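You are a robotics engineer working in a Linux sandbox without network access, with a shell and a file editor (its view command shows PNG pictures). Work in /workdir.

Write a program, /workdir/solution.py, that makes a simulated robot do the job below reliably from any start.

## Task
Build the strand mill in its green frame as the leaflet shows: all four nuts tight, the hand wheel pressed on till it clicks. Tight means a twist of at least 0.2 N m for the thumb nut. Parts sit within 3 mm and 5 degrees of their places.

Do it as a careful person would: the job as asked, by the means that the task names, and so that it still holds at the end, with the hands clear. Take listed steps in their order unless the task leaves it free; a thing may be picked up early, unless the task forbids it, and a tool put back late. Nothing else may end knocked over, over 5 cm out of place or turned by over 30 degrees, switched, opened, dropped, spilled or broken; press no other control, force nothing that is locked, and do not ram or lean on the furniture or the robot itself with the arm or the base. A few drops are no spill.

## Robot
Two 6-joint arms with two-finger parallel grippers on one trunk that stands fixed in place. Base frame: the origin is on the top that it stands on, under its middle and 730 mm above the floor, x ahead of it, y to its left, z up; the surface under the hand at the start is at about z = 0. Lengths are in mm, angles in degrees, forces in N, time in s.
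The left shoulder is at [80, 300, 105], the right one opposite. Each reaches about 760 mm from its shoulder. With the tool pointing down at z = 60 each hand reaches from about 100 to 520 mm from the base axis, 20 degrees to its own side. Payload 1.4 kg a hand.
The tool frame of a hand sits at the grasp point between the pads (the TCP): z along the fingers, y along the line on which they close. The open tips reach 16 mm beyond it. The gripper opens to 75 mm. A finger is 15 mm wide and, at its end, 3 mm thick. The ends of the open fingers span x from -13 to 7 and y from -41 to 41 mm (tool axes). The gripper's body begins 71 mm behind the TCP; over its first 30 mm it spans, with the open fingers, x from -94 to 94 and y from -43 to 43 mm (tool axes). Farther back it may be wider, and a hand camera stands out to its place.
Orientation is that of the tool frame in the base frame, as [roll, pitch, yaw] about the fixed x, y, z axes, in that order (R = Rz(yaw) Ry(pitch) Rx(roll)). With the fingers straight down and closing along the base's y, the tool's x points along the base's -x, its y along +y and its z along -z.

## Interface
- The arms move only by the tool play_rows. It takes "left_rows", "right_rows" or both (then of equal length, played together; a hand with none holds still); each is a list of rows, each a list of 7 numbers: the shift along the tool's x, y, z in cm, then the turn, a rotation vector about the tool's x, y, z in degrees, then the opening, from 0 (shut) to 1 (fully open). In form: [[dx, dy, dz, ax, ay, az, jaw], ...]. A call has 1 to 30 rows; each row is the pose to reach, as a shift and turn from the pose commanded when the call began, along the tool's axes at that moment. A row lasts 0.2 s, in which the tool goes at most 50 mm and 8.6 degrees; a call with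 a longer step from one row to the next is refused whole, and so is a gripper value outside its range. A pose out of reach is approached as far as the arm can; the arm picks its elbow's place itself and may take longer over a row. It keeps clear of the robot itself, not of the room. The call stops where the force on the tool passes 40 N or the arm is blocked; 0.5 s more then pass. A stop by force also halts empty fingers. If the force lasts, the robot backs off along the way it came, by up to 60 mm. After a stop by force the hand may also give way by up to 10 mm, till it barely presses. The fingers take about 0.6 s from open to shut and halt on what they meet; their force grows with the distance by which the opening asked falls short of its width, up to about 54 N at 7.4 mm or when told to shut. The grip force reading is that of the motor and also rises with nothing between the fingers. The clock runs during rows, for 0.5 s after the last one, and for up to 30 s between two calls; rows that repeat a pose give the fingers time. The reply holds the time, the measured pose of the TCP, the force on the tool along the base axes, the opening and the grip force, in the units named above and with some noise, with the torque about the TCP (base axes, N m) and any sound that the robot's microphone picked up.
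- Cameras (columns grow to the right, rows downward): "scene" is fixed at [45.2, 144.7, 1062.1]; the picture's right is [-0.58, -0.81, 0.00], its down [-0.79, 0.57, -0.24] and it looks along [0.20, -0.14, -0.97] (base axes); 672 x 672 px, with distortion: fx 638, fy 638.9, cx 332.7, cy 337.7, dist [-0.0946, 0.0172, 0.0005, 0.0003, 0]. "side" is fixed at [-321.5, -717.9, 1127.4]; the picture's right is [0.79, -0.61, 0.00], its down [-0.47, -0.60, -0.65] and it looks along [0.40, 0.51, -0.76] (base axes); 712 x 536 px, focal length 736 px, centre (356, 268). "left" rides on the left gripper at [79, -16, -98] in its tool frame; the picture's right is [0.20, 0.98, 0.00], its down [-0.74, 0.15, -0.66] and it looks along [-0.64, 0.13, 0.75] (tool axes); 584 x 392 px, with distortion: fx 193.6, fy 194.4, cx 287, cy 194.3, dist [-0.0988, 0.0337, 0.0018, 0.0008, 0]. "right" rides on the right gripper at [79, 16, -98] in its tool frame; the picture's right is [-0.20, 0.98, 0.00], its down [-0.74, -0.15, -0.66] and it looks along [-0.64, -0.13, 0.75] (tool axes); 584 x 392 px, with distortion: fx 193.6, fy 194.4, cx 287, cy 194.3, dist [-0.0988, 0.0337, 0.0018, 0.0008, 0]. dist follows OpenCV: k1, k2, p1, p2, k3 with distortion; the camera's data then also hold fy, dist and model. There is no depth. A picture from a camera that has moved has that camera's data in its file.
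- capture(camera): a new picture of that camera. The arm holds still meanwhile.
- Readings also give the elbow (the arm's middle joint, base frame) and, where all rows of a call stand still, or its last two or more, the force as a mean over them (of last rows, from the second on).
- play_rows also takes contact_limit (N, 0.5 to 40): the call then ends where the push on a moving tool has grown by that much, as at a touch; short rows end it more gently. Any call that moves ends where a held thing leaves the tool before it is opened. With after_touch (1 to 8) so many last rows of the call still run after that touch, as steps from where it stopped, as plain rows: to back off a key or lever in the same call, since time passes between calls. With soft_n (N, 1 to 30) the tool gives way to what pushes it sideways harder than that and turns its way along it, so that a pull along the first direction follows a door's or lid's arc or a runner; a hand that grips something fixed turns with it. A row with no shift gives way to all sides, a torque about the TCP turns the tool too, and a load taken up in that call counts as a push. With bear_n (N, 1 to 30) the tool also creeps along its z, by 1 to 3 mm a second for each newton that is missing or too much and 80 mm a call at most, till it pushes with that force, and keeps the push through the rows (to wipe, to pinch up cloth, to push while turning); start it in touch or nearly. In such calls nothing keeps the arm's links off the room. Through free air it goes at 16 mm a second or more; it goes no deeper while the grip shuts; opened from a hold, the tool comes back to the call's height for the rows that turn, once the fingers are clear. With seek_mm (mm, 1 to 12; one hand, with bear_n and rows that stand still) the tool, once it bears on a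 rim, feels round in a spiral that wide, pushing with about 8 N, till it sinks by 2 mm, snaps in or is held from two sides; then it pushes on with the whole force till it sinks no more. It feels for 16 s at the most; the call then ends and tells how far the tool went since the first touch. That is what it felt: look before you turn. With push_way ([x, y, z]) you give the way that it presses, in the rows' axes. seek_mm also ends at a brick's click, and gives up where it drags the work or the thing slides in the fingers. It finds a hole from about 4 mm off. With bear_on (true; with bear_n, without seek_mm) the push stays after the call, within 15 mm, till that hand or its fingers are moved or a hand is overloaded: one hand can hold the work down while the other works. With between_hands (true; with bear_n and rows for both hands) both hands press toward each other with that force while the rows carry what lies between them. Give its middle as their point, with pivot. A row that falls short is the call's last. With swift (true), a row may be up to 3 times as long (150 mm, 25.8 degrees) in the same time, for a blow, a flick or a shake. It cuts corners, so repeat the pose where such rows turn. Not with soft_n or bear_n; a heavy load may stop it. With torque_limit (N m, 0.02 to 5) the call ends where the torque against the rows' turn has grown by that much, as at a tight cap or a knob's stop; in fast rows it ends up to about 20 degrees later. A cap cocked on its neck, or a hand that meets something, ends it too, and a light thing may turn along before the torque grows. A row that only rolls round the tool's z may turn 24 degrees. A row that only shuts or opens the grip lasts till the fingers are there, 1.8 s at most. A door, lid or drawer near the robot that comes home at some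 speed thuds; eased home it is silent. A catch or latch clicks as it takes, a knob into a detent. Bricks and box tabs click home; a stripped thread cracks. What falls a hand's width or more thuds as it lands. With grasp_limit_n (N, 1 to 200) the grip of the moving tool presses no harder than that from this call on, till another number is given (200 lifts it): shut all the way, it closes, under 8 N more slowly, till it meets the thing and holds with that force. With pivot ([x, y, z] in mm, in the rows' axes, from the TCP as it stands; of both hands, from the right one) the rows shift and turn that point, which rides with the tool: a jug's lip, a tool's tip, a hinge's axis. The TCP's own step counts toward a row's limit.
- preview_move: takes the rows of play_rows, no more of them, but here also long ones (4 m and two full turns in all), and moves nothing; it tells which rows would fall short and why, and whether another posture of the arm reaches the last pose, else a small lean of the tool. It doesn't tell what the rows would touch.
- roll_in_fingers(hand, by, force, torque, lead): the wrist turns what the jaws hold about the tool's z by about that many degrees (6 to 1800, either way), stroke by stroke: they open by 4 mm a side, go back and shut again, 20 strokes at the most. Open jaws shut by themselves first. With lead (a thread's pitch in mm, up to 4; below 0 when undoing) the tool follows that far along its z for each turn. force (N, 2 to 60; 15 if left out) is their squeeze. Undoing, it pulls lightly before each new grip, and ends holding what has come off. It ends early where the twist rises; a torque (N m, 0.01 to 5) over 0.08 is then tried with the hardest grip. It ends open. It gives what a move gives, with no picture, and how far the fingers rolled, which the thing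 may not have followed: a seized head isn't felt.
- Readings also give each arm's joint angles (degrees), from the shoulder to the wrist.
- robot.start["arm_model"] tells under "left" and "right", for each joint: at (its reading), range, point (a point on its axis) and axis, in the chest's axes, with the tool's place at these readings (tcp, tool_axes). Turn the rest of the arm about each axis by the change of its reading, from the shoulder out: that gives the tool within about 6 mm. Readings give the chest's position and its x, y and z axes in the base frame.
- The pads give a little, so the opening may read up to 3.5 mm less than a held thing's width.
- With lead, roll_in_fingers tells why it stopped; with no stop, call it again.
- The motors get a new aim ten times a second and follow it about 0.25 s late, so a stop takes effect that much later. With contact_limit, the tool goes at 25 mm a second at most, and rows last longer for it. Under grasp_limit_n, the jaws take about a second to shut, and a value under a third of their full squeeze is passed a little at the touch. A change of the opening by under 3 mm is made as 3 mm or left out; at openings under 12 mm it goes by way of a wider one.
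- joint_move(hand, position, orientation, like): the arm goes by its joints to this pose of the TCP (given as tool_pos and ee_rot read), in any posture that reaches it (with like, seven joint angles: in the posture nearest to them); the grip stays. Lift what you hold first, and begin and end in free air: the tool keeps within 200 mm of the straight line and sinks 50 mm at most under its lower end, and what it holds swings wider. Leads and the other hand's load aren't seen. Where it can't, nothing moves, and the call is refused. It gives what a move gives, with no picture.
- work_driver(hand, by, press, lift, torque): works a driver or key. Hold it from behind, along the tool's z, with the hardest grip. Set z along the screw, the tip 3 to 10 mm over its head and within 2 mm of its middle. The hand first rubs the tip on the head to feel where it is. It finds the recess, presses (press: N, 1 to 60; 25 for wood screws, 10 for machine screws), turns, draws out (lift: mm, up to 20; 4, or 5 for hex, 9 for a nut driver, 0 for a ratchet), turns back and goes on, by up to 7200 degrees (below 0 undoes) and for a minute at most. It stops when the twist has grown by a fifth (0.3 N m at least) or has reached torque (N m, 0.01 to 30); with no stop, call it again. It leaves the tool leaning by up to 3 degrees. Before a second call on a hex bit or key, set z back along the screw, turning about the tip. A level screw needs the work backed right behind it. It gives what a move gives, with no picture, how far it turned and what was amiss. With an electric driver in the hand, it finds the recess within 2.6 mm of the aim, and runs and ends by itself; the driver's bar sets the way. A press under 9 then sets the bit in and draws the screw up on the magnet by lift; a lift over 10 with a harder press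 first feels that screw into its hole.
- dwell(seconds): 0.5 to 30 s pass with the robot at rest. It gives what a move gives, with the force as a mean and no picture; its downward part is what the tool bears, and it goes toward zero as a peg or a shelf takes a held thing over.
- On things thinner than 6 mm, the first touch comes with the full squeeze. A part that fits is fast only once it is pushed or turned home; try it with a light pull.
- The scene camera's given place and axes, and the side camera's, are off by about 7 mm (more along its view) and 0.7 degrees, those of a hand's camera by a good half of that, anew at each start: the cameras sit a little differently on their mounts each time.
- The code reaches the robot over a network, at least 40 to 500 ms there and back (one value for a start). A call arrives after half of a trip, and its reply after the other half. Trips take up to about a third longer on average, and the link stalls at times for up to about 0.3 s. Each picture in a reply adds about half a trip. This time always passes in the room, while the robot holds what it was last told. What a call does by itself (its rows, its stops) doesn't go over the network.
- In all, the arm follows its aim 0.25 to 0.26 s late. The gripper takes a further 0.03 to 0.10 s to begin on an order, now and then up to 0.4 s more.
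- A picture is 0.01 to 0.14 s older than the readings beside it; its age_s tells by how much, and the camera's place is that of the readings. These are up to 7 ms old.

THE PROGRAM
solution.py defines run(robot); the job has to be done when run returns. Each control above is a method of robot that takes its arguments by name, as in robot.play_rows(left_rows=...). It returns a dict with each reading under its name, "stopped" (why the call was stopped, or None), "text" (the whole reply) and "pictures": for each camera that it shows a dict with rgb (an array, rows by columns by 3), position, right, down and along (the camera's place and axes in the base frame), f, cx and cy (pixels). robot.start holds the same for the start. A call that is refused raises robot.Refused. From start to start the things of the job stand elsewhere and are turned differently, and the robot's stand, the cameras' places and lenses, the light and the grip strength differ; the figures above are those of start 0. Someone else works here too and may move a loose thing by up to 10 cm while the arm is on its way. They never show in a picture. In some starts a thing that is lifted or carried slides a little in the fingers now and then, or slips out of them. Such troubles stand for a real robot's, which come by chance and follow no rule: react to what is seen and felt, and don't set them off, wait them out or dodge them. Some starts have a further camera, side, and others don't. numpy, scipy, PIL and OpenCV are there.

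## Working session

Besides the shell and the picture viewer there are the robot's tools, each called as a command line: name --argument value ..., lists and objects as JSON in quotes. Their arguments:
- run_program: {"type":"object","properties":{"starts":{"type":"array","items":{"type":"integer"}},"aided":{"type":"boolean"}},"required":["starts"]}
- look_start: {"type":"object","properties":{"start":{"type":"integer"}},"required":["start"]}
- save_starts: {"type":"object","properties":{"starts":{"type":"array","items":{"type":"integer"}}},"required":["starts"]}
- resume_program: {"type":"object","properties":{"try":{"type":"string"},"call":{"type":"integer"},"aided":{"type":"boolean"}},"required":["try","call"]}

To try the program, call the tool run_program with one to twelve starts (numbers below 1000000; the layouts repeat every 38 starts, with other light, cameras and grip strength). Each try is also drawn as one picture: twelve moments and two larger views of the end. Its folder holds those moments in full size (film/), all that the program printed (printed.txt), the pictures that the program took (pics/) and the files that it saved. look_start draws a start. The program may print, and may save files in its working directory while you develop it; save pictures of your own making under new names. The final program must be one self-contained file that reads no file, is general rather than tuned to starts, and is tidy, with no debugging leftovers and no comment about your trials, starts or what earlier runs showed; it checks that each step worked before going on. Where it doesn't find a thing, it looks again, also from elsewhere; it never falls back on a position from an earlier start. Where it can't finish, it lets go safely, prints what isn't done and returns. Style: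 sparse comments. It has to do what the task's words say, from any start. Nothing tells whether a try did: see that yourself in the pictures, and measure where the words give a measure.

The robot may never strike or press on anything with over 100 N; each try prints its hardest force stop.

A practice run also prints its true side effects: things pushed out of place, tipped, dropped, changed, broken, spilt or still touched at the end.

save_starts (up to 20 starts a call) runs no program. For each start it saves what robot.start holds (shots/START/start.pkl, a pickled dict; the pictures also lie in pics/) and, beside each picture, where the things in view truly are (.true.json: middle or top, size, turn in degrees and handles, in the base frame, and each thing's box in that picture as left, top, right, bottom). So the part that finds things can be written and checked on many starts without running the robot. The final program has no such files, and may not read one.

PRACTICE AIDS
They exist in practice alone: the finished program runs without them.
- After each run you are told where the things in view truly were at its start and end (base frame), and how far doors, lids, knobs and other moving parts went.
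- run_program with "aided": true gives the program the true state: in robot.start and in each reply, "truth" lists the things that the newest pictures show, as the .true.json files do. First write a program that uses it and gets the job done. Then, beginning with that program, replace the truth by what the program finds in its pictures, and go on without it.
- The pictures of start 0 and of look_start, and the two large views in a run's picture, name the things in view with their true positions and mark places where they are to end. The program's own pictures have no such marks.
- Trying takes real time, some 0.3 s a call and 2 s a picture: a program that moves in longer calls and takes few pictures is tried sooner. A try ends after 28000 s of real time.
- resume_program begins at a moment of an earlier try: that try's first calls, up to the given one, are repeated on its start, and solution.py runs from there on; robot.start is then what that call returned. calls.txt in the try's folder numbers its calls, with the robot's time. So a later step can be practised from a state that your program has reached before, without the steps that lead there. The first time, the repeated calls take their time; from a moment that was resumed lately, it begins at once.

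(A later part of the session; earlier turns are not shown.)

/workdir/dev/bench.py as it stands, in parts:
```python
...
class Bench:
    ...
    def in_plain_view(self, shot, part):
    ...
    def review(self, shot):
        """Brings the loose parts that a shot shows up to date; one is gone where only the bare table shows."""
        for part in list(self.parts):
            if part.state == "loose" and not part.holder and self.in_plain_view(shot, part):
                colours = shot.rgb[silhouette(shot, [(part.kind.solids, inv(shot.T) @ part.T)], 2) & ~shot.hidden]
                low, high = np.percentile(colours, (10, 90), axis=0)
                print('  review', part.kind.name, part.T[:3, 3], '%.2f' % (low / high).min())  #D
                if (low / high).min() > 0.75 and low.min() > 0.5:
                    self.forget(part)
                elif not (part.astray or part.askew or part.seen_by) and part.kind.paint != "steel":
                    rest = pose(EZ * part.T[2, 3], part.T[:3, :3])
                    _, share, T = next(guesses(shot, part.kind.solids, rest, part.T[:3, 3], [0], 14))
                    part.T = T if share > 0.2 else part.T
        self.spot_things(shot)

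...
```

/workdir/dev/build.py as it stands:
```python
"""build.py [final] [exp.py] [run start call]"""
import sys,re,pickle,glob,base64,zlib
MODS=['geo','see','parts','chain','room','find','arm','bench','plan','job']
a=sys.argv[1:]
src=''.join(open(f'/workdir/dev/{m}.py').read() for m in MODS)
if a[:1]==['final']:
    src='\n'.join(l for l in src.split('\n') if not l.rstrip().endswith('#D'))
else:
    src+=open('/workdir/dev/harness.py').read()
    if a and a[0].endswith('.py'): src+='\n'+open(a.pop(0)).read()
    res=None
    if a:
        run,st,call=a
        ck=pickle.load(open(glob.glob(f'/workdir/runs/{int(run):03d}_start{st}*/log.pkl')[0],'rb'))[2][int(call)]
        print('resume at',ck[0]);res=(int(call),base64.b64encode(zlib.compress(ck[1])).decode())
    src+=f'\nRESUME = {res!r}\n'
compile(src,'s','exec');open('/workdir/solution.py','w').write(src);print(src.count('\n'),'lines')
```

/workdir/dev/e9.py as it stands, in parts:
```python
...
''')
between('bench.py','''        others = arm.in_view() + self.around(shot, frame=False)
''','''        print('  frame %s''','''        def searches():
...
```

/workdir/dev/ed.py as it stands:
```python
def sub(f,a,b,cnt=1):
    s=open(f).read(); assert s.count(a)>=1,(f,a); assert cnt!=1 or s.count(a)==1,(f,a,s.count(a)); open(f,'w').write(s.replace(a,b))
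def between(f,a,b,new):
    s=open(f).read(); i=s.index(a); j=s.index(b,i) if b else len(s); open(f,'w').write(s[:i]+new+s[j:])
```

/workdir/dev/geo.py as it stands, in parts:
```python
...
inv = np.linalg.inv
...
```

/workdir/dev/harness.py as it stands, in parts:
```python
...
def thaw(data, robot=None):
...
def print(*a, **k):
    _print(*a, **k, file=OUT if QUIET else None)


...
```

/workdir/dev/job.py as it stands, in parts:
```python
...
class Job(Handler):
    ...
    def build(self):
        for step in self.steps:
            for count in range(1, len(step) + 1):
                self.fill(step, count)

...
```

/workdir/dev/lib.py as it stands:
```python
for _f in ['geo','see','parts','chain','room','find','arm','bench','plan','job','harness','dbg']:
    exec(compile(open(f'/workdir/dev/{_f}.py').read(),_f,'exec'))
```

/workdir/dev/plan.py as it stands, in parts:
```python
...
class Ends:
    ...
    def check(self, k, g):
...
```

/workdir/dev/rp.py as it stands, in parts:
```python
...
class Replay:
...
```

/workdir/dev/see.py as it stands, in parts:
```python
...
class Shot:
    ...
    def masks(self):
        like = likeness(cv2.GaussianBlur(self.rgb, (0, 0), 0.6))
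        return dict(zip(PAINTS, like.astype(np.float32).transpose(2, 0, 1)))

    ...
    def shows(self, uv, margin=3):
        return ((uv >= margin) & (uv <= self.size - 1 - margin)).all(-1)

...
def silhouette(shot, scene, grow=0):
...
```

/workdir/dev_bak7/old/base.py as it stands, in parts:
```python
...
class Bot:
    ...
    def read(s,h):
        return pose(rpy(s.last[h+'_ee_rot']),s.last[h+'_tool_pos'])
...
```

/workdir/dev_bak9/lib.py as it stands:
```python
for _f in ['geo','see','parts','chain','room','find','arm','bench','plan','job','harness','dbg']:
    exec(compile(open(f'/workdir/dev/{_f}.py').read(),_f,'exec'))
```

```bash
cd /workdir/dev; cat job.py
```

```text
# ---------------------------------------------------------------- taking a part and setting it in

TIGHT, NUT_OPENING = 0.2, 38.0


class Handler(Planner):
    def locate(self, arm, part, shot, reach=14):
        """Fits a loose part near where it is thought to be."""
        solids, view = part.kind.solids, inv(shot.T)
        if part.holder:
            self.locate_holder(arm, part.holder, shot, reach)
        others, steel = arm.in_view() + self.around(shot, [part]), part.kind.paint == "steel"
        near, wide = (table_doubt(part.T, *size, loose=6 * part.askew) for size in ((2, 2), (12, 10)))
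        tries = [(near, None)] * bool(part.holder or reach <= 5)
        if not part.holder:
            tries += [] if steel else [(wide, cover(shot, solids, view @ part.T, reach)[2])]
            tries += [(wide, None)]
        for doubt, start in tries:
            before = arm.tool  #D
            fit = arm.sight(shot, solids, part.T, others, [(start, (4, 3, 2, 2))], doubt, 0.17 if steel else 0.3)
            print('  locate %s %.2f a%.2f n%.0f s%.1f' % (part.kind.name, fit.score, fit.agree, fit.count, fit.surprise), fit.good, self.robot.n, untwist(inv(part.T) @ fit.place)[[0, 1, 5]], untwist(inv(before) @ arm.tool))  #D
            NOTE('locate', shot, fit)  #D
            if fit.good:
                part.T = fit.place
                if part.kind is BRASS and abs(part.T[2, 2]) > 0.9:
                    part.ribs += ribs(shot, fit.T)
                    print('  ribs %.1f' % part.ribs, round(part.T[2, 2]))  #D
                    if part.ribs * part.T[2, 2] < -1:
                        say('flipped', self.robot.n)  #D
                        part.T = part.T @ pose(R=rot(OVER))
                return True
        return False

    def locate_holder(self, arm, holder, shot, reach):
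        T, parts = self.holders[holder], [p for p in self.parts if p.holder is holder]
        solids = holder.solids + [s for p in parts for s in placed(p.kind.solids, inv(T) @ p.T)]
        start = cover(shot, solids, inv(shot.T) @ T, reach)[2] if reach > 14 else None
        doubt = table_doubt(T, reach / 4, 1, 0)
        fit = arm.sight(shot, solids, T, arm.in_view(), [(start, (7, 5, 3, 2, 2))], doubt, 0.25)
        print('  holder %.2f a%.2f n%.0f s%.1f' % (fit.score, fit.agree, fit.count, fit.surprise), fit.good, untwist(inv(T) @ fit.place)[[0, 1, 5]])  #D
        NOTE('holder', shot, fit)  #D
        if fit.good:
            self.holders[holder] = fit.place
            for part in parts:
                part.T = fit.place @ inv(T) @ part.T

    def recognise(self, part, shots, fits):
        """Makes out what a loose part is and how it lies; fits are those of the earlier shots."""
        shot, point = shots[-1], part.T[:3, 3]
        new = self.make_out(shot, part.kind, point, 22, part.astray, [part])
        if not part.astray and not (new and new[0].score > (0.2 if part.kind.paint == "steel" else 0.5)):
            part.astray = True
            new = self.make_out(shot, part.kind, point, 22, True, [part])
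        same = settle_on(shot, part.kind.solids, part.T, (8, 6, 4, 3, 2), self.around(shot, [part]),
                         ASKEW if part.askew else 1.0)
        for fit in new[:4] + [weigh(shot, same, part.kind, 1.1 if part.sure else 0.6)]:
            fit.tried = {shot: fit}
            fits.append(fit)
        for fit, other in itertools.product(fits, shots):
            if other not in fit.tried:
                again = settle_on(other, fit.kind.solids, fit.place, (4, 3, 2), self.around(other, [part]),
                                  ASKEW if fit.askew else 1.0)
                stayed = max(fit.kind.apart(fit.place, again.place)) < 12
                fit.tried[other] = weigh(other, again, fit.kind, fit.odds * stayed)
        fits.sort(key=lambda fit: -sum(f.merit for f in fit.tried.values()))
        print('  recognise', self.robot.n, [(f.kind.name[:5] + '*' * f.askew, ' '.join('%.2f/%.0f' % (g.score, g.merit) for g in f.tried.values()), '%.1f' % f.place[2, 2]) for f in fits[:3]])  #D
        if not any(plausible(f, True) or f.score > 0.35 for f in fits[0].tried.values()):
            return False
        best = fits[0].tried[shot]
        part.kind, part.T, part.askew = best.kind, best.place, best.askew
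        self.parts = [p for p in self.parts if p is part or p.state != "loose" or norm(p.T[:3, 3] - part.T[:3, 3]) > 15]
        return len(shots) > part.astray

    def inspect(self, arm, part):
        """Looks at a part and its neighbours from near by; a part that is not there is forgotten."""
        shots, fits = [], []
        for shot in self.views(arm, part.T[:3, 3], 190, 3):
            shots.append(shot)
            known = part.holder or self.recognise(part, shots, fits)
            if known and self.locate(arm, part, shot, 25 if part.holder else 4):
                part.seen_by, part.sure = part.seen_by | {arm}, True
                self.lost_at = self.lost_at if self.missing() or not part.astray else None
                return self.review(shot)
        self.forget(part)
        if not part.sure:
            self.mirages.append(part.T[:3, 3])
        for shot in shots:
            self.review(shot)

    def see_grip(self, arm, shot, slid=False):
        """Fits the held part; a free fit is believed only where it is clearly the better one."""
        others, wide = arm.in_view(False) + self.around(shot), (9, 6, 4, 3, 2, 2)

        def fitted(doubt, reaches, turn=0):
            grip = pose(EZ * (TIP - PAD), rot(EY * turn)) @ pose(EZ * (PAD - TIP)) @ arm.grip
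            scene = [(arm.part.kind.solids, inv(arm.lens) @ grip)] + others
            return Fit(shot, scene, 0, adjoint(inv(grip)) @ np.diag(doubt), reaches)

        fit, moved = fitted((1, 0.2, 1, 0.2, 0.3, 0.2), (3, 2, 2)), fitted((5, 0.3, 5, 0.3, 0.5, 0.3), wide)
        angles = (0,) if moved.score > 0.5 else range(-30, 31, 10)
        turned = max((fitted((5, 0.3, 5, 0.6, 6, 0.6), wide, turn) for turn in angles), key=lambda f: f.count)
        free = turned if turned.count > 1.12 * moved.count else moved
        print('  grip %.2f n%.0f s%.1f' % (fit.score, fit.count, fit.surprise), self.robot.n, untwist(arm.lens @ fit.T @ inv(arm.grip)), 'free %.2f n%.0f' % (free.score, free.count), untwist(arm.lens @ free.T @ inv(arm.grip)))  #D
        if free.count > 1.3 * fit.count + 5 or slid and free.count > fit.count:
            fit = free
            say('slid', arm.part.kind.name, self.robot.n, untwist(arm.lens @ free.T @ inv(arm.grip)))  #D
        NOTE('grip', shot, fit)  #D
        arm.grip = arm.lens @ fit.T
        if fit.score < 0.25: say('unsure grip', arm.part.kind.name, self.robot.n)  #D

    def pick(self, move):
        arm, part = move.arm, move.part
        part.seen_by, arm.trying = set(), part.T @ move.grasp
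        self.use(arm)
        self.travel(arm, shifted(part.T @ move.grasp, EZ * LIFT), move.gap)
        for height, within, reach in ((LIFT, 0, 14), (20, 1.5, 5), (0, 1.0, 3)):
            if within and norm(arm.reach(shifted(part.T @ move.grasp, EZ * height), within)[:3]) > 4:
                raise Trouble(f"the {arm.name} hand does not get to the {part.kind.name}")
            seen = self.locate(arm, part, self.hide(arm.look(), arm), reach)
            if height and not seen or (part.T @ move.grasp)[2, 2] > 0:
                raise Trouble(f"the {part.kind.name} does not lie as it did")
        part.ribs = 0.0
        arm.set_jaw(0, 3, grasp_limit_n=200)
        print('  gap', arm.gap, move.width, arm.reply[arm.name + '_finger_force'])  #D
        if not -4.5 < arm.gap - move.width < 2:
            part.astray = not part.holder
            raise Trouble(f"the fingers did not get hold of the {part.kind.name}")
        grip = inv(arm.tool) @ part.T
        across = move.grip[1, :3]
        skew = np.degrees(np.cross(grip[:3, :3] @ across, EY))
        arm.grip = pose((grip[0, 3], move.grip[1, 3], grip[2, 3]), rot(skew) @ grip[:3, :3])
        arm.part, arm.width, arm.trying = part, move.width, None
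        part.state, part.holder, part.astray, part.askew = "held", None, False, False
        arm.slide(shifted(arm.tool, EZ * LIFT))
        self.see_grip(arm, arm.look(), norm(skew) > 6)

    def push_aside(self, part, arm, start, shift, gap):
        """Slides a part along the table with the fingertips."""
        part.seen_by, arm.trying, start = set(), start, shifted(start, -part.T[:3, 3])
        self.use(arm)
        self.travel(arm, shifted(start, part.T[:3, 3] + EZ * LIFT), gap)
        for height in (12, 0):
            self.locate(arm, part, self.hide(arm.look(), arm), 5)
            if norm(arm.reach(shifted(start, part.T[:3, 3] + EZ * height), 1.5)[:3]) > 5:
                raise Trouble(f"the {arm.name} hand does not get behind the {part.kind.name}")
        part.T, part.astray, part.ribs = shifted(part.T, shift), True, 0.0
        end = shifted(start, part.T[:3, 3] + 6 * unit(shift))
        arm.refuge = end[:3, 3] + EZ * LIFT, -EZ
        arm.slide(end, 5)
        say('pushed', part.kind.name, arm.name, shift, untwist(inv(end) @ arm.tool), arm.force, self.robot.n)  #D
        arm.slide(shifted(end, -8 * unit(shift) + EZ * 3))
        arm.slide(shifted(arm.tool, EZ * LIFT))
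        arm.trying = None

    def let_go(self, arm, width, state):
        part = arm.part
        arm.set_jaw(min(75, width), 3)
        part.T, part.state, arm.part, arm.trying = arm.tool @ arm.grip, state, None, None

    def set_down(self, move):
        arm, part = move.arm, move.part
        self.travel(arm, shifted(move.T, EZ * LIFT) @ inv(arm.grip))
        self.see_grip(arm, arm.look())
        arm.reach(shifted(move.T, EZ * 8) @ inv(arm.grip), 1.5)
        for height in range(3, -14, -2):
            arm.slide(shifted(move.T, EZ * height) @ inv(arm.grip), 4)
            if (arm.tool @ arm.grip)[2, 3] - move.T[2, 3] - height > 2.5:
                break
        arm.slide(shifted(move.T, EZ * (height + 1.5)) @ inv(arm.grip), 4)
        say('set down', part.kind.name, move.T[:2, 3], height, self.robot.n)  #D
        self.let_go(arm, arm.width + 4, "loose")
        arm.set_jaw(opening(arm.width))
        part.shifts += 1
        part.T = move.rest
        part.astray = part.kind.turnover(move.rest, part.kind.rests[0]) > 5 or not np.allclose(move.T, move.rest)
        arm.slide(shifted(arm.tool, EZ * LIFT))

    def lay_down(self, arm):
        """Opens the hand just over a free place, however the part lies in it."""
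        part, spots = arm.part, self.stations(arm.part, [arm])
        if not spots:
            raise Trouble(f"there is no place to put down the {part.kind.name}")
        T = pose(spots[0], lean(arm.bearing(spots[0]), 0))
        low = min(carry(T @ arm.grip, part.kind.corners)[:, 2].min(), T[2, 3] - TIP)
        self.travel(arm, shifted(T, EZ * (LIFT - low)))
        arm.reach(shifted(T, EZ * (3 - low)), 2, pace=6)
        self.let_go(arm, opening(arm.width), "loose")
        part.astray, part.shifts = True, part.shifts + 1
        say('laid down', part.kind.name, self.robot.n)  #D
        arm.slide(shifted(arm.tool, EZ * 2 * LIFT))

    def hover(self, move, height, within):
        """Holds the part so far out from its seat, and looks at both, till they are in line."""
        arm, goal = move.arm, move.seat.out(move.T, height)
        for _ in range(4):
            arm.reach(goal @ inv(arm.grip), within)
            shot = self.hide(arm.look(), arm)
            self.sight_frame(arm, shot)
            self.see_grip(arm, shot)
            off = untwist(inv(goal) @ arm.tool @ arm.grip)
            print('  hover', height, '->', untwist(pose(-goal[:3, 3]) @ arm.tool @ arm.grip @ inv(goal) @ pose(goal[:3, 3])))  #D
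            if np.abs(off).max() < 2.5 * within:
                return
            if norm(off[3:]) > 4 and self.with_grip(move).cost == np.inf:
                raise Trouble(f"the {arm.part.kind.name} has slid too far in the fingers")

    def with_grip(self, move):
        """The rest of a move, given how the part lies in the hand."""
        arm = move.arm
        return Move(move.part, None, Ends(arm, self.room(arm), move.part.kind, move.T, move.seat, True))

    def press(self, arm, seat, T, height, pace=4):
        """Asks for the held part to come so near its seat; gives how far it trails."""
        goal = seat.out(T, height)
        arm.slide(goal @ inv(arm.grip), pace)
        lag = goal[:3, 3] - (arm.tool @ arm.grip)[:3, 3]
        print('  press %.1f' % height, 'lag', lag, 'force', arm.force, self.robot.n)  #D
        return lag

    def feel_in(self, arm, seat, T):
        """Pecks at the likeliest places of the seat's mouth till the part goes in; gives the seat as felt."""
        spots = np.mgrid[-5:5.1:0.5, -5:5.1:0.5].reshape(2, -1).T @ (EX, np.cross(seat.way, EX))
        chance, offset, lead = np.exp(-(norm(spots, axis=1) / 2.2) ** 2), np.zeros(3), np.zeros(3)
        for _ in range(18):
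            path = []
            for height in seat.mouth - np.arange(-1, 12, 2.5):
                lag = self.press(arm, seat, shifted(T, offset + lead), height)
                behind = lag @ seat.way
                met = offset + lead - lag + seat.way * behind
                depth = seat.mouth - height - behind
                if depth > {NUT: 3.3, WHEEL: 7.5}.get(seat.kind, 6):
                    return shifted(T, met)
                path = [met] if behind < 1.2 else path + [met]
                if behind < 1.2 and height > seat.mouth - 2:
                    lead = np.clip(lead + 0.8 * (offset - met), -3, 3)
                if behind > (4 if depth > 1 else 2.5) and height < seat.mouth:
                    break
            chance *= 1 - 0.9 * np.exp(-(norm(spots[:, None] - np.array(path), axis=2).min(1) / 1.2) ** 2)
            chance *= 1 - 0.3 * np.exp(-norm(spots - offset, axis=1) ** 2)
            say('peck', seat.name, offset[[0, 1 + (seat.kind is WHEEL)]], met[[0, 1 + (seat.kind is WHEEL)]], '%.1f' % (height + behind - seat.mouth), self.robot.n)  #D
            offset = spots[chance.argmax()]
            arm.slide(seat.out(shifted(T, offset + lead), seat.mouth + 5) @ inv(arm.grip), 8)
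        raise Trouble(f"the {seat.name} does not go in")

    def approach(self, move):
        """Brings the part to its seat and into the mouth; gives the seat as felt."""
        arm, seat = move.arm, move.seat
        arm.trying = move.T @ inv(arm.grip)
        self.travel(arm, seat.out(move.T, seat.clear) @ inv(arm.grip), way=seat.way)
        self.hover(move, seat.clear, 1.5)
        if seat.clear > seat.mouth + 30:
            self.hover(move, seat.clear - 10, 1.0)
        self.hover(move, seat.mouth + 5, 0.7)
        arm.sounds.clear()
        felt = self.feel_in(arm, seat, move.T)
        print(seat.name, arm.name, 'felt', felt[:3, 3] - move.T[:3, 3], self.robot.n)  #D
        return felt

    def leave_in(self, move, width, distance):
        """Lets go of a part in its seat and draws the hand back."""
        arm, seat = move.arm, move.seat
        self.let_go(arm, width, "placed")
        seat.part, move.part.T = move.part, seat.out(move.T, seat.stop)
        arm.slide(seat.out(arm.tool, distance))

    def insert(self, move):
        arm, seat = move.arm, move.seat
        felt, low = self.approach(move), move.fall or -2
        rocks = [3 * EY, -3 * EY, 3 * EX, -3 * EX]
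        for height in np.linspace(seat.mouth - 10, low, max(seat.mouth - 11 - int(low), 0) // 8 + 2)[1:]:
            behind = self.press(arm, seat, felt, height, 8) @ seat.way
            while rocks and behind > 3.5 and height + behind > seat.fall + 6:
                rocked = pose(felt[:3, 3], rot(rocks.pop(0)) @ felt[:3, :3])
                behind = self.press(arm, seat, rocked, height) @ seat.way
                say('rocked', seat.name, len(rocks), '%.0f %.1f' % (height, behind), self.robot.n)  #D
                felt = rocked if behind < 3 else felt
            if behind > 4.5:
                break
        if behind > 3:
            self.press(arm, seat, felt, height + behind - 1)
            if height + behind > seat.fall + 6:
                raise Trouble(f"the {seat.name} jams on its way in")
        self.leave_in(move, arm.width + 6, seat.clear - max(low, 0))
        self.confirm(arm, seat)
        seat.done = True

    def confirm(self, arm, seat):
        """Makes sure, from where the hand is or else from other sides, that the part is where it should be by now."""
        part = seat.part
        for shot in itertools.chain([self.hide(arm.look(), arm)], self.views(arm, part.T[:3, 3], 190, 2)):
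            self.sight_frame(arm, shot)
            doubt = adjoint(pose(R=part.T[:3, :3].T)) @ np.diag([*(0.5 + 3 * np.abs(seat.way)), 0.5, 0.5, 0.5])
            scene = [(part.kind.solids, inv(shot.T) @ part.T)] + arm.in_view() + self.around(shot, [part])
            fit = Fit(shot, scene, 0, doubt, (5, 3, 2, 2))
            off = (shot.T @ fit.T)[:3, 3] - part.T[:3, 3]
            print('  check', seat.name, '%.2f a%.2f n%.0f' % (fit.score, fit.agree, fit.count), off, self.robot.n)  #D
            NOTE('check', shot, fit)  #D
            if fit.score > 0.25 and fit.count > 10 and -3 < off @ seat.way < 4 + seat.stop:
                return
            say('doubt', seat.name, '%.2f n%.0f' % (fit.score, fit.count), off, self.robot.n)  #D
        seat.part, part.state, part.astray, part.askew = None, "loose", True, True
        raise Trouble(f"the {seat.name} is not in its place")

    # ------------------------------------------------------------ the nuts

    def stroke(self, arm, seat):
        """The longest clockwise turn of the hand round a stud, as a row of poses."""
        room, centre = self.room(arm, [seat.part]), seat.T[:3, 3] + EZ * 5
        bearing, options = arm.bearing(centre), []
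        for forward in range(0, 46, 5):
            tools = np.array([pose(centre, lean(bearing + swing, forward)) @ pose(EZ * (PAD - TIP))
                              for swing in np.arange(120, -121, -7.5)])
            fine = leeway(arm.solve(tools, rough=True)) > 9
            for z in (0, 20):
                fine &= room.clearance(arm, shifted(tools, EZ * z), NUT_OPENING) > 1.5
            for good, run in itertools.groupby(range(len(tools)), fine.__getitem__):
                run = list(run)
                spare = max(0, len(run) - 19) // 2
                if good:
                    options.append((min(len(run), 19) - forward / 8, tools[run[spare:spare + 19]]))
        return max(options, key=lambda option: option[0], default=(0, []))[1]

    def tighten(self, seat):
        """Runs a nut down its stud, stroke by stroke, till the wrist feels well over the twist asked for."""
        arm, tools = max(((arm, self.stroke(arm, seat)) for arm in self.arms),
                         key=lambda option: len(option[1]) + 6 * (not option[0].is_parked()))
        if len(tools) < 5:
            raise Trouble(f"there is no room to turn the {seat.name}")
        self.use(arm)
        print('stroke', seat.name, arm.name, len(tools), 'lean %.0f' % np.degrees(np.arccos(-tools[0][2, 2])))  #D
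        above = shifted(tools[0], EZ * 20)
        self.travel(arm, above, NUT_OPENING)
        self.confirm(arm, seat)
        self.travel(arm, above, NUT_OPENING)
        arm.reach(above, 1.5)
        if norm(arm.reach(tools[0], 1.5)[:3]) > 7:
            raise Trouble(f"the fingers do not get round the {seat.name}")
        idle, twists, snug = [0.0], [0.0], False
        for count in range(9 * 48 // (len(tools) - 1)):
            arm.set_jaw(0, grasp_limit_n=32 if len(twists) < 12 else 200)
            if not 21 < arm.gap < 28:
                raise Trouble(f"the fingers missed the {seat.name}")
            qs, at = arm.solve(shifted(tools, -EZ)) + arm.trim, 0
            if not snug:
                snug = arm.follow(qs, torque_limit=0.2) or arm.torque[2] - np.median(idle) > 0.2
                at = norm(qs - arm.q, axis=1).argmin()
                idle += [arm.torque[2]] * (not snug)
                print('  stroke', count, at, arm.gap, arm.force, arm.torque, (arm.tool @ pose(EZ * 10))[:3, 3] - seat.T[:3, 3], self.robot.n)  #D
            while snug and at + 1 < len(qs):
                at += 1
                arm.follow(qs[at:at + 1])
                twists.append(arm.torque[2] - np.median(idle))
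                print('  twist', at, arm.gap, arm.force, arm.torque, (arm.tool @ pose(EZ * 10))[:3, 3] - seat.T[:3, 3], self.robot.n)  #D
                if min(twists[-2:]) > 1.8 * TIGHT or (np.array(twists) > 1.6 * TIGHT).sum() > 5:
                    print('tight after', count, 'strokes', np.array(twists[-5:]), 'idle %.2f' % np.median(idle), self.robot.n)  #D
                    arm.set_jaw(NUT_OPENING)
                    arm.slide(shifted(arm.tool, EZ * 30))
                    seat.part.T = seat.T
                    self.confirm(arm, seat)
                    seat.done = True
                    return
            snug = snug and (twists[-1] > 0.15 or len(twists) < 4)
            if count == 0:
                self.sight_frame(arm, self.hide(arm.look(), arm))
            arm.set_jaw(NUT_OPENING)
            arm.follow(arm.solve(tools[at::-1]) + arm.trim)
        raise Trouble(f"the {seat.name} does not get tight")

    def set_nut(self, move):
        felt = self.approach(move)
        for height in (3.5, 5.5):
            self.press(move.arm, move.seat, felt, height)
        self.leave_in(move, NUT_OPENING, 20)

    # ------------------------------------------------------------ the wheel

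    def press_on(self, move):
        """Slides the wheel on, then pushes along the shaft, harder and harder, till it clicks."""
        arm, seat = move.arm, move.seat

        def clicked():
            return any("snap" in sound or "click" in sound for sound in arm.sounds)

        felt = self.approach(move)
        for height in range(4, -9, -2):
            if self.press(arm, seat, felt, height) @ seat.way > 2.5 or clicked():
                break
        q = arm.solve(shifted(arm.tool, seat.way))
        for push in np.arange(3, 36, 2.5):
            if clicked() or norm(arm.force) > 35:
                break
            arm.follow([q + arm.trim + levers(q, seat.way @ arm.foot[:3, :3]) * push / STIFFNESS], 6)
            print('  push', push, arm.force, arm.torque, (arm.tool @ arm.grip)[:3, 3] - move.T[:3, 3], arm.sounds, self.robot.n)  #D
        print('wheel', arm.sounds, arm.force, 'push', push, (arm.tool @ arm.grip)[:3, 3] - move.T[:3, 3])  #D
        arm.follow([arm.q + arm.trim], 6)
        if not clicked():
            raise Trouble("the hand wheel does not click")
        self.leave_in(move, opening(arm.width), seat.clear)
        seat.part.T, seat.done = move.T, True


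# ---------------------------------------------------------------- the job

class Job(Handler):
    def __init__(self, robot):
        super().__init__(robot)
        self.steps, self.sought = seats(), None

    def loose(self):
        return [p for p in self.parts if p.state == "loose" and p.kind is self.empty[0].kind]

    def look_for_parts(self):
        kind = self.empty[0].kind
        if self.missing() and self.sought != (self.missing(), kind in self.missing()) or not self.loose():
            self.search(kind)
            self.sought = self.missing(), kind in self.missing()
        if not self.loose():
            self.fallen.add(kind)
            self.mirages, self.lost_at = [], None
            raise Trouble(f"no {kind.name} is to be seen")

    def adopt(self, part):
        """Counts a part that has dropped into its seat as set in."""
        for seat in self.empty:
            T = seat.out(seat.T, seat.stop)
            distance, angle = part.kind.apart(part.T, T)
            if seat.kind is part.kind is not WHEEL and distance < 4.5 and angle < 12:
                part.T, part.state, seat.part = T, "placed", part
                say('adopted', seat.name, distance, angle)  #D

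    def fetch(self):
        """Takes one step toward holding a part for an empty seat; gives the move once it is held."""
        self.look_for_parts()
        for part in self.parts:
            if part.state == "loose" and part.astray and not part.seen_by:
                self.inspect(self.nearest_arm(part.T[:3, 3]), part)
                return self.adopt(part) if part.seen_by else None
        move = self.plan(self.loose(), self.empty)
        if move.cost > 80 and not all(arm.is_parked() for arm in self.arms):
            self.use(None)
            move = self.plan(self.loose(), self.empty)
        seen = [p for p in self.loose() if p.seen_by]
        if seen and move.part not in seen:
            other = self.plan(seen, self.empty)
            move = other if other.cost < move.cost + 6 else move
        for part in self.loose():
            if move.cost > 80 and self.squeeze == 6 and part.seen_by and not part.holder and not part.askew:
                cost, *push = self.nudge(part)
                print('nudge', cost, move.cost)  #D
                if cost + 20 < move.cost:
                    return self.push_aside(part, *push)
        if move.cost == np.inf:
            self.squeeze = min(self.squeeze + 3, 6)
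            for part in self.loose():
                part.seen_by, part.astray = set(), not part.holder
            raise Trouble(f"there is no way to take a {self.empty[0].kind.name}")
        print('plan', move.part.kind.name, move.part.T[:3, 3], move.arm.name, move.seat and move.seat.name, '%.0f' % move.cost, move.fall)  #D
        if move.arm not in move.part.seen_by:
            return self.inspect(move.arm, move.part)
        self.pick(move)
        self.squeeze = 0.0
        return self.with_grip(move)

    def advance(self, step):
        """Does the next thing that a step of the leaflet needs."""
        self.empty = [seat for seat in step if not seat.part]
        for seat in step:
            if seat.part and not seat.done:
                if seat.kind is NUT:
                    return self.tighten(seat)
                self.confirm(self.nearest_arm(seat.T[:3, 3]), seat)
                seat.done = True
                return
        move = None if self.held() else self.fetch()
        if not self.held():
            return
        if move is None:
            move = self.relay(self.held(), self.empty)
        if move.cost == np.inf:
            move = self.plan([self.held()], self.empty)
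        if move.cost == np.inf:
            self.lay_down(self.busy_arm())
        elif move.seat:
            {NUT: self.set_nut, WHEEL: self.press_on}.get(move.part.kind, self.insert)(move)
        else:
            self.set_down(move)

    def busy_arm(self):
        return next((arm for arm in self.arms if arm.part), None)

    def held(self):
        return self.busy_arm() and self.busy_arm().part

    def recover(self):
        """Frees the hands after a trouble, and notes what was lost or did not work."""
        for arm in self.arms:
            if arm.part and not arm.holds():
                arm.part.T = arm.tool @ arm.grip
                self.forget(arm.part)
                arm.part = self.sought = None
            elif arm.trying is not None:
                arm.snags.append(arm.trying)
            arm.trying = None
            if not arm.part and arm.jaw == 0 and arm.gap > 2:
                arm.set_jaw(min(75, arm.gap + 12))
            arm.back_out()

    def fill(self, step, count):
        """Works on a step till so many of its seats are done."""
        troubles, shaken = 0, False
        for _ in range(50):
            if sum(seat.done for seat in step) >= count:
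                return
            try:
                if shaken:
                    self.recover()
                shaken = False
                self.advance(step)
            except (Trouble, ValueError, cv2.error) as trouble:
                say('TROUBLE', self.robot.n, str(trouble)[:90])  #D
                if not isinstance(trouble, Trouble): say(traceback.format_exc()[-400:])  #D
                troubles, shaken = troubles + 1, True
                if troubles > 12:
                    raise
            if not shaken and not self.held():  #D
                mark(self, 'done')  #D
        raise Trouble(f"the {step[0].kind.name} takes too many tries")

    def build(self):
        for step in self.steps:
            for count in range(1, len(step) + 1):
                self.fill(step, count)

    def stand_down(self):
        """Puts down what a hand holds and folds the arms away."""
        for _ in range(3):
            with contextlib.suppress(Trouble):
                self.recover()
                if self.held():
                    move = self.relay(self.held(), [], onward=False)
                    if move.cost < np.inf:
                        self.set_down(move)
                    else:
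                        self.lay_down(self.busy_arm())
                return self.use(None)


def run(robot):
    job = Job(robot)
    try:
        job.survey()
        job.build()
    except Exception as trouble:
        print("Gave up:", trouble)
    job.stand_down()
    undone = [seat.name for step in job.steps for seat in step if not seat.done]
    print("Not done: " + ", ".join(undone) if undone else "The strand mill is built.")
```

```bash
cd /workdir/dev; grep -n "^# \|TROUBLE\|forget\|review" ../runs/048_start218/out.txt | head -70; cat dbg.py | head -80; cat t2_.py; cat x1.py
```

```text
38:# 24 surveyed t=73
43:  review brass block [-133.24  -32.14   13.  ] 0.15
44:  review brass block [71.94 82.13 13.  ] 0.05
45:  review thumb nut [-117.18 -113.72    8.  ] 0.21
46:  review thumb nut [-300.97 -124.11    8.  ] 0.14
47:# 27 done t=87
77:# 59 done t=133
82:  review brass block [ 19.02 122.45  13.  ] 0.24
83:  review brass block [71.14 82.49 13.  ] 0.17
84:  review spacer block [ 123.33 -137.46   15.5 ] 0.20
85:# 67 done t=150
98:# 101 done t=199
103:  review brass block [-199.57  -16.9    13.  ] 0.14
104:  review spacer block [-128.5   153.75   15.5 ] 0.09
105:  review thumb nut [-117.01 -111.45    8.  ] 0.27
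106:  review thumb nut [-126.03   73.89    8.  ] 0.16
107:  review thumb nut [-49.26 138.4    8.  ] 0.21
108:# 104 done t=211
141:# 138 done t=261
145:  review brass block [-40.09 191.02  13.  ] 0.13
146:  review brass block [ 18.32 123.04  13.  ] 0.08
147:  review thumb nut [-47.71 137.58   8.  ] 0.23
148:# 141 done t=270
176:# 173 done t=319
180:  review brass block [-40.49 191.97  13.  ] 0.13
181:  review spacer block [-129.28  155.53   15.5 ] 0.24
182:  review thumb nut [-128.21   70.19    8.  ] 0.25
183:  review thumb nut [-51.08 141.3    8.  ] 0.28
184:# 175 done t=323
210:# 206 done t=371
214:  review spacer block [ 124.01 -138.2    15.5 ] 0.20
215:# 209 done t=381
241:# 239 done t=424
245:# 242 done t=433
272:# 270 done t=478
277:  review brass block [-39.64 192.62  13.  ] 0.21
278:  review brass block [ 16.81 123.56  13.  ] 0.11
279:  review thumb nut [-127.07   77.17    8.  ] 0.29
280:  review thumb nut [-49.54 140.53   8.  ] 0.28
281:# 272 done t=483
292:>> TROUBLE 283 the left arm stopped in row 5 (left hand): the held thing left the tool; the commanded pos
293:>> forget brass block [-12.41 113.22 127.65] 283
294:  review brass block [ 16.81 123.56  13.  ] 0.27
295:  review thumb nut [-119.48 -115.23    8.  ] 0.39
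296:  review thumb nut [-125.16   77.02    8.  ] 0.33
297:  review thumb nut [-48.3  141.09   8.  ] 0.24
298:  review thumb nut [-301.48 -122.24    8.  ] 0.37
299:  review hand wheel [  59.41 -283.76   24.5 ] 0.48
302:  review brass block [ 19.59 122.49  13.  ] 0.14
303:  review thumb nut [-117.64 -114.43    8.  ] 0.19
304:  review thumb nut [-125.38   72.3     8.  ] 0.25
305:  review thumb nut [-48.3  141.09   8.  ] 0.16
308:  review brass block [ 17.78 122.5   13.  ] 0.08
309:  review thumb nut [-125.55   75.44    8.  ] 0.16
310:  review thumb nut [-48.3  141.09   8.  ] 0.12
313:  review brass block [ 18.86 124.47  13.  ] 0.26
314:  review thumb nut [-117.02 -110.19    8.  ] 0.37
315:  review thumb nut [-123.09   76.97    8.  ] 0.33
316:  review thumb nut [-48.3  141.09   8.  ] 0.24
317:  review thumb nut [-299.32 -124.55    8.  ] 0.39
318:  review hand wheel [  59.41 -283.76   24.5 ] 0.48
321:  review brass block [ 18.28 123.03  13.  ] 0.27
322:  review thumb nut [-117.24 -114.64    8.  ] 0.38
323:  review thumb nut [-126.04   73.31    8.  ] 0.35
324:  review thumb nut [-48.3  141.09   8.  ] 0.24
325:  review thumb nut [-300.64 -124.05    8.  ] 0.37
326:  review hand wheel [  59.41 -283.76   24.5 ] 0.47
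329:  review brass block [ 18.28 123.03  13.  ] 0.28
332:  review brass block [ 19.28 122.72  13.  ] 0.09
333:  review thumb nut [-126.04   73.31    8.  ] 0.27
import pickle,glob,json,sys,time
from mont import mont,label
np.set_printoptions(precision=2,suppress=True,linewidth=200)
class Run:
    def __init__(s,run,st=''):
        s.dir=sorted(glob.glob(f'/workdir/runs/{int(run):03d}_start{st}' if st!='' else f'/workdir/runs/{int(run):03d}_*')+glob.glob(f'/workdir/runs/{int(run):03d}_start{st}_*'))[0]
        log,s.notes,s.check=pickle.load(open(s.dir+'/log.pkl','rb'))
        s.log={n:(name,k,r) for n,name,k,r in log}
    def pic(s,n,cam=None):
        ps=s.log[n][2]['pictures'];p=ps[cam] if cam else list(ps.values())[0]
        return dict(p,rgb=cv2.imdecode(p['rgb'],cv2.IMREAD_UNCHANGED))
    def pics(s,a=1,b=1e9): return [n for n,(name,k,r) in s.log.items() if r['pictures'] and a<=n<=b]
    def job(s,n): return thaw(s.check[n][1])
    def draw(s,n,sc=1,crop=None,tags=None,centre=None,dots=True):
        im=cv2.resize(s.pic(n)['rgb'][...,::-1],None,fx=sc,fy=sc,interpolation=cv2.INTER_CUBIC);allp=[];names=[]
        last={}
        for m,tag,uv,tr,ms,T in s.notes:
            if m==n and (tags is None or any(t in tag for t in tags)): last[tag]=uv,tr,ms
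        for tag,(uv,tr,ms) in last.items():
            if 'frame' not in tag or len(last)==1: allp.append(uv)
            names.append(tag)
            for p,t,m in zip((uv+.5)*sc-.5,tr,ms):
                col=(255,0,0) if t<.03 else (0,0,255) if abs(m)>1 else (0,255,255)
                if dots:cv2.circle(im,tuple(int(x) for x in p*16),9,col,-1,cv2.LINE_AA,4)
        if crop:
            w,h=(crop,crop) if np.isscalar(crop) else crop
            if centre is not None:c=np.array(centre)*sc
            elif allp:p=np.vstack(allp);c=(p.min(0)+p.max(0))/2*sc
            else:c=np.array(im.shape[1::-1])/2
            x=int(np.clip(c[0]-w//2,0,max(0,im.shape[1]-w)));y=int(np.clip(c[1]-h//2,0,max(0,im.shape[0]-h)))
            im=im[y:y+h,x:x+w]
        return label(im,f'{n} '+','.join(names))
def readT(r,h):
    return pose(r[h+'_tool_pos'],Rotation.from_euler('xyz',r[h+'_ee_rot'],degrees=True).as_matrix())
def draw(shot,raw,items,sc=2,crop=None,tag=''):
    im=cv2.resize(raw[...,::-1],None,fx=sc,fy=sc,interpolation=cv2.INTER_CUBIC)
    allp=[]
    for o,T in items:
        uv=shot.pixels(carry(T,o.points));allp.append(uv)
        tr=getattr(o,'trust',np.ones(len(uv)));ms=o.miss(shot,T) if hasattr(o,'found') else 0*tr
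        for p,t,m in zip((uv+.5)*sc-.5,tr,ms):
            col=(255,0,0) if t<.03 else (0,0,255) if abs(m)>1 else (0,255,255)
            cv2.circle(im,tuple(int(x) for x in p*16),10,col,-1,cv2.LINE_AA,4)
    if crop:
        p=np.vstack(allp);c=((p.min(0)+p.max(0))/2*sc).astype(int) if len(p) else shot.size*sc//2
        x=int(np.clip(c[0]-crop//2,0,max(0,im.shape[1]-crop)));y=int(np.clip(c[1]-crop//2,0,max(0,im.shape[0]-crop)))
        im=im[y:y+crop,x:x+crop]
    return label(im,tag)
exec(open('/workdir/dev/rp.py').read())
replay(*map(int,sys.argv[1:5]))
def experiment(job):
    try:
        if not RESUME:
            job.survey()
            mark(job,'surveyed')
        job.build()
    except Trouble as t:
        say('GAVE UP',t)
    finally:
        say('done',sum(s.done for st in job.steps for s in st),'of 16')
    job.stand_down()
```

```bash
cd /workdir/dev; sed -n 1,110p see.py
```

```text
# ---------------------------------------------------------------- pictures

PAINTS = ("green", "brass", "black", "steel", "red", "blue", "brown", "wood", "finger")


def likeness(rgb):
    """How much each colour (scaled so that the table is 1) looks like each paint."""
    logs = np.log(rgb + 0.04)
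    u, v = logs[..., 0] - logs[..., 1], logs[..., 2] - logs[..., 1]
    light, strength, hue = rgb.mean(-1), np.hypot(u, v), np.degrees(np.arctan2(-v, u))

    def tint(middle, width, faint, full):
        return ramp(strength, faint, full) * ramp(np.abs((hue - middle + 180) % 360 - 180), width + 5, width - 5)

    grey = ramp(np.hypot(u, v - 0.03), 0.3, 0.15)
    dark = grey * ramp(light, 0.62, 0.42)
    brass = np.maximum(tint(80, 20, 0.25, 0.5), tint(90, 16, 0.13, 0.2) * ramp(light, 1.02, 1.12))
    return np.stack([tint(160, 38, 0.11, 0.22), brass, dark, grey * ramp(light, 0.15, 0.3),
                     tint(8, 18, 0.3, 0.55), tint(-120, 28, 0.18, 0.35), tint(40, 14, 0.15, 0.28),
                     tint(59, 16, 0.13, 0.24), dark], -1)


def edge_field(image):
    """The direction of the edge at each pixel as a doubled angle, with a strength of up to 1."""
    down, across = np.gradient(np.log(cv2.GaussianBlur(image, (0, 0), 0.9) + 0.1), axis=(0, 1))
    field = (across + 1j * down) ** 2
    field /= np.abs(field) + 0.02 ** 2
    return np.dstack([field.real, field.imag]).astype(np.float32)


class Shot:
    """A picture with its lens; self.T is the camera's pose as far as it is known."""

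    def __init__(self, picture):
        axes = np.column_stack([picture[k] for k in ("right", "down", "along")])
        u, _, vt = np.linalg.svd(axes)
        self.T = pose(picture["position"], u @ vt)
        self.focal = np.array([picture["f"], picture.get("fy", picture["f"])])
        self.centre = np.array([picture["cx"], picture["cy"]]) - 0.5
        self.dist = np.array(picture.get("dist", np.zeros(5)), float)
        rgb = np.asarray(picture["rgb"], np.float32)
        self.size = np.array(rgb.shape[1::-1])
        some = rgb[::4, ::4].reshape(-1, 3) + 1
        pale = some[some.min(1) > 0.7 * some.max(1)]
        pale = pale[pale[:, 1] >= 0.55 * np.percentile(pale[:, 1], 90)]
        self.rgb = rgb / np.median(pale, axis=0)
        self.hidden = np.zeros(rgb.shape[:2], bool)

    @cached_property
    def masks(self):
        like = likeness(cv2.GaussianBlur(self.rgb, (0, 0), 0.6))
        return dict(zip(PAINTS, like.astype(np.float32).transpose(2, 0, 1)))

    @cached_property
    def edges(self):
        return edge_field(self.rgb.mean(2))

    def pixels(self, p):
        """Pixels of points given in the camera's axes."""
        xy = p[..., :2] / np.maximum(p[..., 2:], 1e-3)
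        xy = xy * np.minimum(1, 2.2 / np.maximum(norm(xy, axis=-1, keepdims=True), 1e-9))
        x, y = xy[..., 0], xy[..., 1]
        k1, k2, p1, p2, k3 = self.dist
        r = x * x + y * y
        bent = np.stack([x * k + 2 * p1 * x * y + p2 * (r + 2 * x * x),
                         y * k + p1 * (r + 2 * y * y) + 2 * p2 * x * y], -1)
        return bent * self.focal + self.centre

    def project(self, p):
        return self.pixels(carry(inv(self.T), p))

    def rays(self, uv):
        """Unit rays, in the camera's axes, through pixels."""
        uv = np.asarray(uv, float)
        ray = np.concatenate([(uv - self.centre) / self.focal, np.ones_like(uv[..., :1])], -1)
        for _ in range(12):
            ray[..., :2] += 0.8 * (uv - self.pixels(ray)) / self.focal
        return unit(ray)

    def on_plane(self, uv, z):
        ray = self.rays(uv) @ self.T[:3, :3].T
        return self.T[:3, 3] + ray * (z - self.T[2, 3]) / np.minimum(ray[..., 2:], -1e-3)

    def shows(self, uv, margin=3):
        return ((uv >= margin) & (uv <= self.size - 1 - margin)).all(-1)

    def colours(self, uv, image=None):
        uv = np.asarray(uv, np.float32)
        image = self.rgb if image is None else image
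        if not uv.size:
            return np.zeros(uv.shape[:-1] + image.shape[2:])
        grid = uv.reshape(len(uv), -1, 2)
        out = cv2.remap(image, grid[..., 0], grid[..., 1], cv2.INTER_CUBIC, borderMode=cv2.BORDER_REPLICATE)
        return np.maximum(out, 0).reshape(uv.shape[:-1] + image.shape[2:])


def cast(scene, rays):
    """Depth, normal and paint that unit rays meet in a scene of (solids, pose in the camera)."""
    depth, normal, paint = np.full(len(rays), np.inf), np.zeros((len(rays), 3)), np.full(len(rays), -1)
    for solids, T in scene:
        eye, local = inv(T)[:3, 3], rays @ T[:3, :3]
        for solid in solids:
            to = solid.middle - eye
            near = np.flatnonzero(to @ to - (local @ to) ** 2 < solid.radius ** 2)
            if len(near):
                t, n = solid.hit(eye, local[near])
                closer = t < depth[near]
                k = near[closer]
```

```bash
cd /workdir/dev; cat rp.py; python3 - <<'E'
from ed import *
sub('bench.py','''        """Brings the loose parts that a shot shows up to date; one is gone where only the bare table shows."""
        for part in list(self.parts):
            if part.state == "loose" and not part.holder and self.in_plain_view(shot, part):
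                colours = shot.rgb[silhouette(shot, [(part.kind.solids, inv(shot.T) @ part.T)], 2) & ~shot.hidden]
                low, high = np.percentile(colours, (10, 90), axis=0)
                print('  review', part.kind.name, part.T[:3, 3], '%.2f' % (low / high).min())  #D
                if (low / high).min() > 0.75 and low.min() > 0.5:
''','''        """Brings the loose parts that a shot shows up to date; one is gone where the table or other paint shows."""
        for part in list(self.parts):
            if part.state == "loose" and not part.holder and self.in_plain_view(shot, part):
                patch = silhouette(shot, [(part.kind.solids, inv(shot.T) @ part.T)], 2) & ~shot.hidden
                low, high = np.percentile(shot.rgb[patch], (10, 90), axis=0)
                painted = (shot.masks[part.kind.paint][patch] > 0.4).mean()
                print('  review', part.kind.name, part.T[:3, 3], '%.2f p%.2f' % ((low / high).min(), painted))  #D
                if (low / high).min() > 0.75 and low.min() > 0.5 or painted < -1:
''')
E
python3 build.py x1.py; timeout 500 python3 t2_.py 48 218 270 320 2>&1 | grep -n "review\|forget\|TROUBLE" | head -70
```

```text
exec(open('/workdir/dev/lib.py').read())
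class Stop(BaseException):pass
class Replay:
    Refused=type('Refused',(Exception,),{})
    def __init__(s,R,n,end): s.R,s.n,s.end=R,n,end
    def __getattr__(s,name):
        def call(**k):
            s.n+=1
            if s.n>s.end: raise Stop
            nm,kk,r=s.R.log[s.n];assert nm==name,(s.n,nm,name)
            r=dict(r);r['pictures']={c:s.R.pic(s.n,c) for c in r['pictures']}
            return r
        return call
def NOTE(*a):pass
def mark(*a):pass
def replay(run,st,n,end):
    R=Run(run,st);job=thaw(R.check[n][1],Replay(R,n,end))
    try: job.build()
    except Stop: pass
    return job
2568 lines
5:  review brass block [-39.64 192.62  13.  ] 0.21 p0.54
6:  review brass block [ 16.81 123.56  13.  ] 0.11 p0.57
7:  review thumb nut [-127.07   77.17    8.  ] 0.29 p0.77
8:  review thumb nut [-49.54 140.53   8.  ] 0.28 p0.70
18:>> TROUBLE 283 the left arm stopped in row 5 (left hand): the held thing left the tool; the commanded pos
19:>> forget brass block [-12.41 113.22 127.65] 283
20:  review brass block [ 16.81 123.56  13.  ] 0.27 p0.44
21:  review thumb nut [-119.48 -115.23    8.  ] 0.39 p0.57
22:  review thumb nut [-125.16   77.02    8.  ] 0.33 p0.57
23:  review thumb nut [-48.3  141.09   8.  ] 0.24 p0.02
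24:  review thumb nut [-301.48 -122.24    8.  ] 0.37 p0.64
25:  review hand wheel [  59.41 -283.76   24.5 ] 0.48 p0.74
28:  review brass block [ 19.59 122.49  13.  ] 0.14 p0.59
29:  review thumb nut [-117.64 -114.43    8.  ] 0.19 p0.59
30:  review thumb nut [-125.38   72.3     8.  ] 0.25 p0.79
31:  review thumb nut [-48.3  141.09   8.  ] 0.16 p0.04
34:  review brass block [ 17.78 122.5   13.  ] 0.08 p0.70
35:  review thumb nut [-125.55   75.44    8.  ] 0.16 p0.75
36:  review thumb nut [-48.3  141.09   8.  ] 0.12 p0.15
39:  review brass block [ 18.86 124.47  13.  ] 0.26 p0.44
40:  review thumb nut [-117.02 -110.19    8.  ] 0.37 p0.57
41:  review thumb nut [-123.09   76.97    8.  ] 0.33 p0.57
42:  review thumb nut [-48.3  141.09   8.  ] 0.24 p0.02
43:  review thumb nut [-299.32 -124.55    8.  ] 0.39 p0.64
44:  review hand wheel [  59.41 -283.76   24.5 ] 0.48 p0.73
47:  review brass block [ 18.28 123.03  13.  ] 0.27 p0.44
48:  review thumb nut [-117.24 -114.64    8.  ] 0.38 p0.56
49:  review thumb nut [-126.04   73.31    8.  ] 0.35 p0.57
50:  review thumb nut [-48.3  141.09   8.  ] 0.24 p0.03
51:  review thumb nut [-300.64 -124.05    8.  ] 0.37 p0.64
52:  review hand wheel [  59.41 -283.76   24.5 ] 0.47 p0.73
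55:  review brass block [ 18.28 123.03  13.  ] 0.28 p0.52
58:  review brass block [ 19.28 122.72  13.  ] 0.09 p0.45
59:  review thumb nut [-126.04   73.31    8.  ] 0.27 p0.59
60:  review thumb nut [-48.3  141.09   8.  ] 0.24 p0.00
65:  review brass block [ 16.05 122.21  13.  ] 0.11 p0.53
66:  review thumb nut [-116.73 -113.33    8.  ] 0.21 p0.61
67:  review thumb nut [-126.66   75.67    8.  ] 0.37 p0.69
68:  review thumb nut [-48.3  141.09   8.  ] 0.24 p0.00
69:  review thumb nut [-299.32 -124.55    8.  ] 0.14 p0.78
72:  review brass block [ 17.9  123.96  13.  ] 0.06 p0.66
73:  review thumb nut [-48.3  141.09   8.  ] 0.21 p0.00
74:  review hand wheel [  59.41 -283.76   24.5 ] 0.38 p0.75
77:  review thumb nut [-117.85 -111.41    8.  ] 0.19 p0.62
78:  review hand wheel [  58.32 -284.49   24.5 ] 0.19 p0.61
81:  review thumb nut [-127.44   74.97    8.  ] 0.25 p0.60
82:  review thumb nut [-48.3  141.09   8.  ] 0.05 p0.00
85:  review thumb nut [-117.86 -114.96    8.  ] 0.20 p0.55
```

```bash
cd /workdir/dev; cat > rv.py <<'E'
exec(open('/workdir/dev/rp.py').read())
import io,contextlib,re,os
vals=[]
for d in sorted(glob.glob('/workdir/runs/04[78]_start*')):
    if not os.path.isdir(d): continue
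    run,st=re.findall(r'(\d+)_start(\d+)',d)[0]
    R=Run(run,st);ns=sorted(R.check)
    buf=io.StringIO()
    for a,b in list(zip(ns,ns[1:]))[:14]:
        if b-a>8: continue
        with contextlib.redirect_stdout(buf):
            try:
                job=thaw(R.check[a][1],Replay(R,a,b));job.build()
            except Stop: pass
            except Exception as e: print('ERR',e)
    v=[(float(l.split(' p')[-1]),l.strip()) for l in buf.getvalue().splitlines() if 'review' in l]
    print(run,st,len(v),sorted(v)[:2],flush=True)
E
timeout 550 python3 rv.py 2>&1 | cut -c1-200
```

```text
047 178 22 [(0.4, 'review brass block [135.37 194.04  13.  ] 0.11 p0.40'), (0.43, 'review brass block [ 59.98 115.07  13.  ] 0.08 p0.43')]
047 179 12 [(0.52, 'review brass block [-96.89 143.59  13.  ] 0.14 p0.52'), (0.54, 'review brass block [-21.85 194.27  13.  ] 0.16 p0.54')]
047 180 25 [(0.47, 'review brass block [-40.17 191.28  13.  ] 0.11 p0.47'), (0.55, 'review thumb nut [-116.9  -110.74    8.  ] 0.22 p0.55')]
047 181 23 [(0.49, 'review brass block [-42.31 156.71  13.  ] 0.08 p0.49'), (0.56, 'review brass block [111.92 111.28  13.  ] 0.10 p0.56')]
047 182 16 [(0.46, 'review brass block [ 94.63 112.15  13.  ] 0.12 p0.46'), (0.5, 'review brass block [ 94.63 112.15  13.  ] 0.11 p0.50')]
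047 183 12 [(0.54, 'review brass block [ 55.11 199.56  13.  ] 0.11 p0.54'), (0.55, 'review brass block [90.92 27.79 13.  ] 0.21 p0.55')]
047 185 16 [(0.57, 'review brass block [-111.49  -46.71   13.  ] 0.12 p0.57'), (0.57, 'review brass block [-111.72   71.71   13.  ] 0.18 p0.57')]
047 186 15 [(0.47, 'review brass block [102.12 205.67  13.  ] 0.07 p0.47'), (0.49, 'review thumb nut [ -51.23 -448.93    8.  ] 0.25 p0.49')]
048 187 19 [(0.52, 'review brass block [ -6.94 195.87  13.  ] 0.10 p0.52'), (0.54, 'review brass block [-181.36  101.83   13.  ] 0.15 p0.54')]
048 189 41 [(0.37, 'review brass block [ 33.93 168.6   13.  ] 0.07 p0.37'), (0.49, 'review brass block [-105.    148.16   13.  ] 0.13 p0.49')]
048 193 17 [(0.46, 'review brass block [ 44.89 212.99  13.  ] 0.09 p0.46'), (0.49, 'review brass block [ 42.88 212.51  13.  ] 0.12 p0.49')]
048 215 13 [(0.48, 'review brass block [ 46.5 132.9  13. ] 0.16 p0.48'), (0.51, 'review spacer block [ 53.71 197.3   15.5 ] 0.11 p0.51')]
048 217 23 [(0.35, 'review brass block [-140.18  206.38   13.  ] 0.16 p0.35'), (0.39, 'review brass block [-21.13 194.69  13.  ] 0.26 p0.39')]
048 218 20 [(0.5, 'review spacer block [-128.5   153.75   15.5 ] 0.09 p0.50'), (0.52, 'review brass block [-199.57  -16.9    13.  ] 0.14 p0.52')]
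048 220 18 [(0.46, 'review brass block [ 96.77 110.34  13.  ] 0.13 p0.46'), (0.48, 'review brass block [ 93.11 114.19  13.  ] 0.13 p0.48')]
048 223 16 [(0.49, 'review brass block [ 89.8 146.7  13. ] 0.11 p0.49'), (0.5, 'review brass block [-111.67  -46.25   13.  ] 0.12 p0.50')]
```

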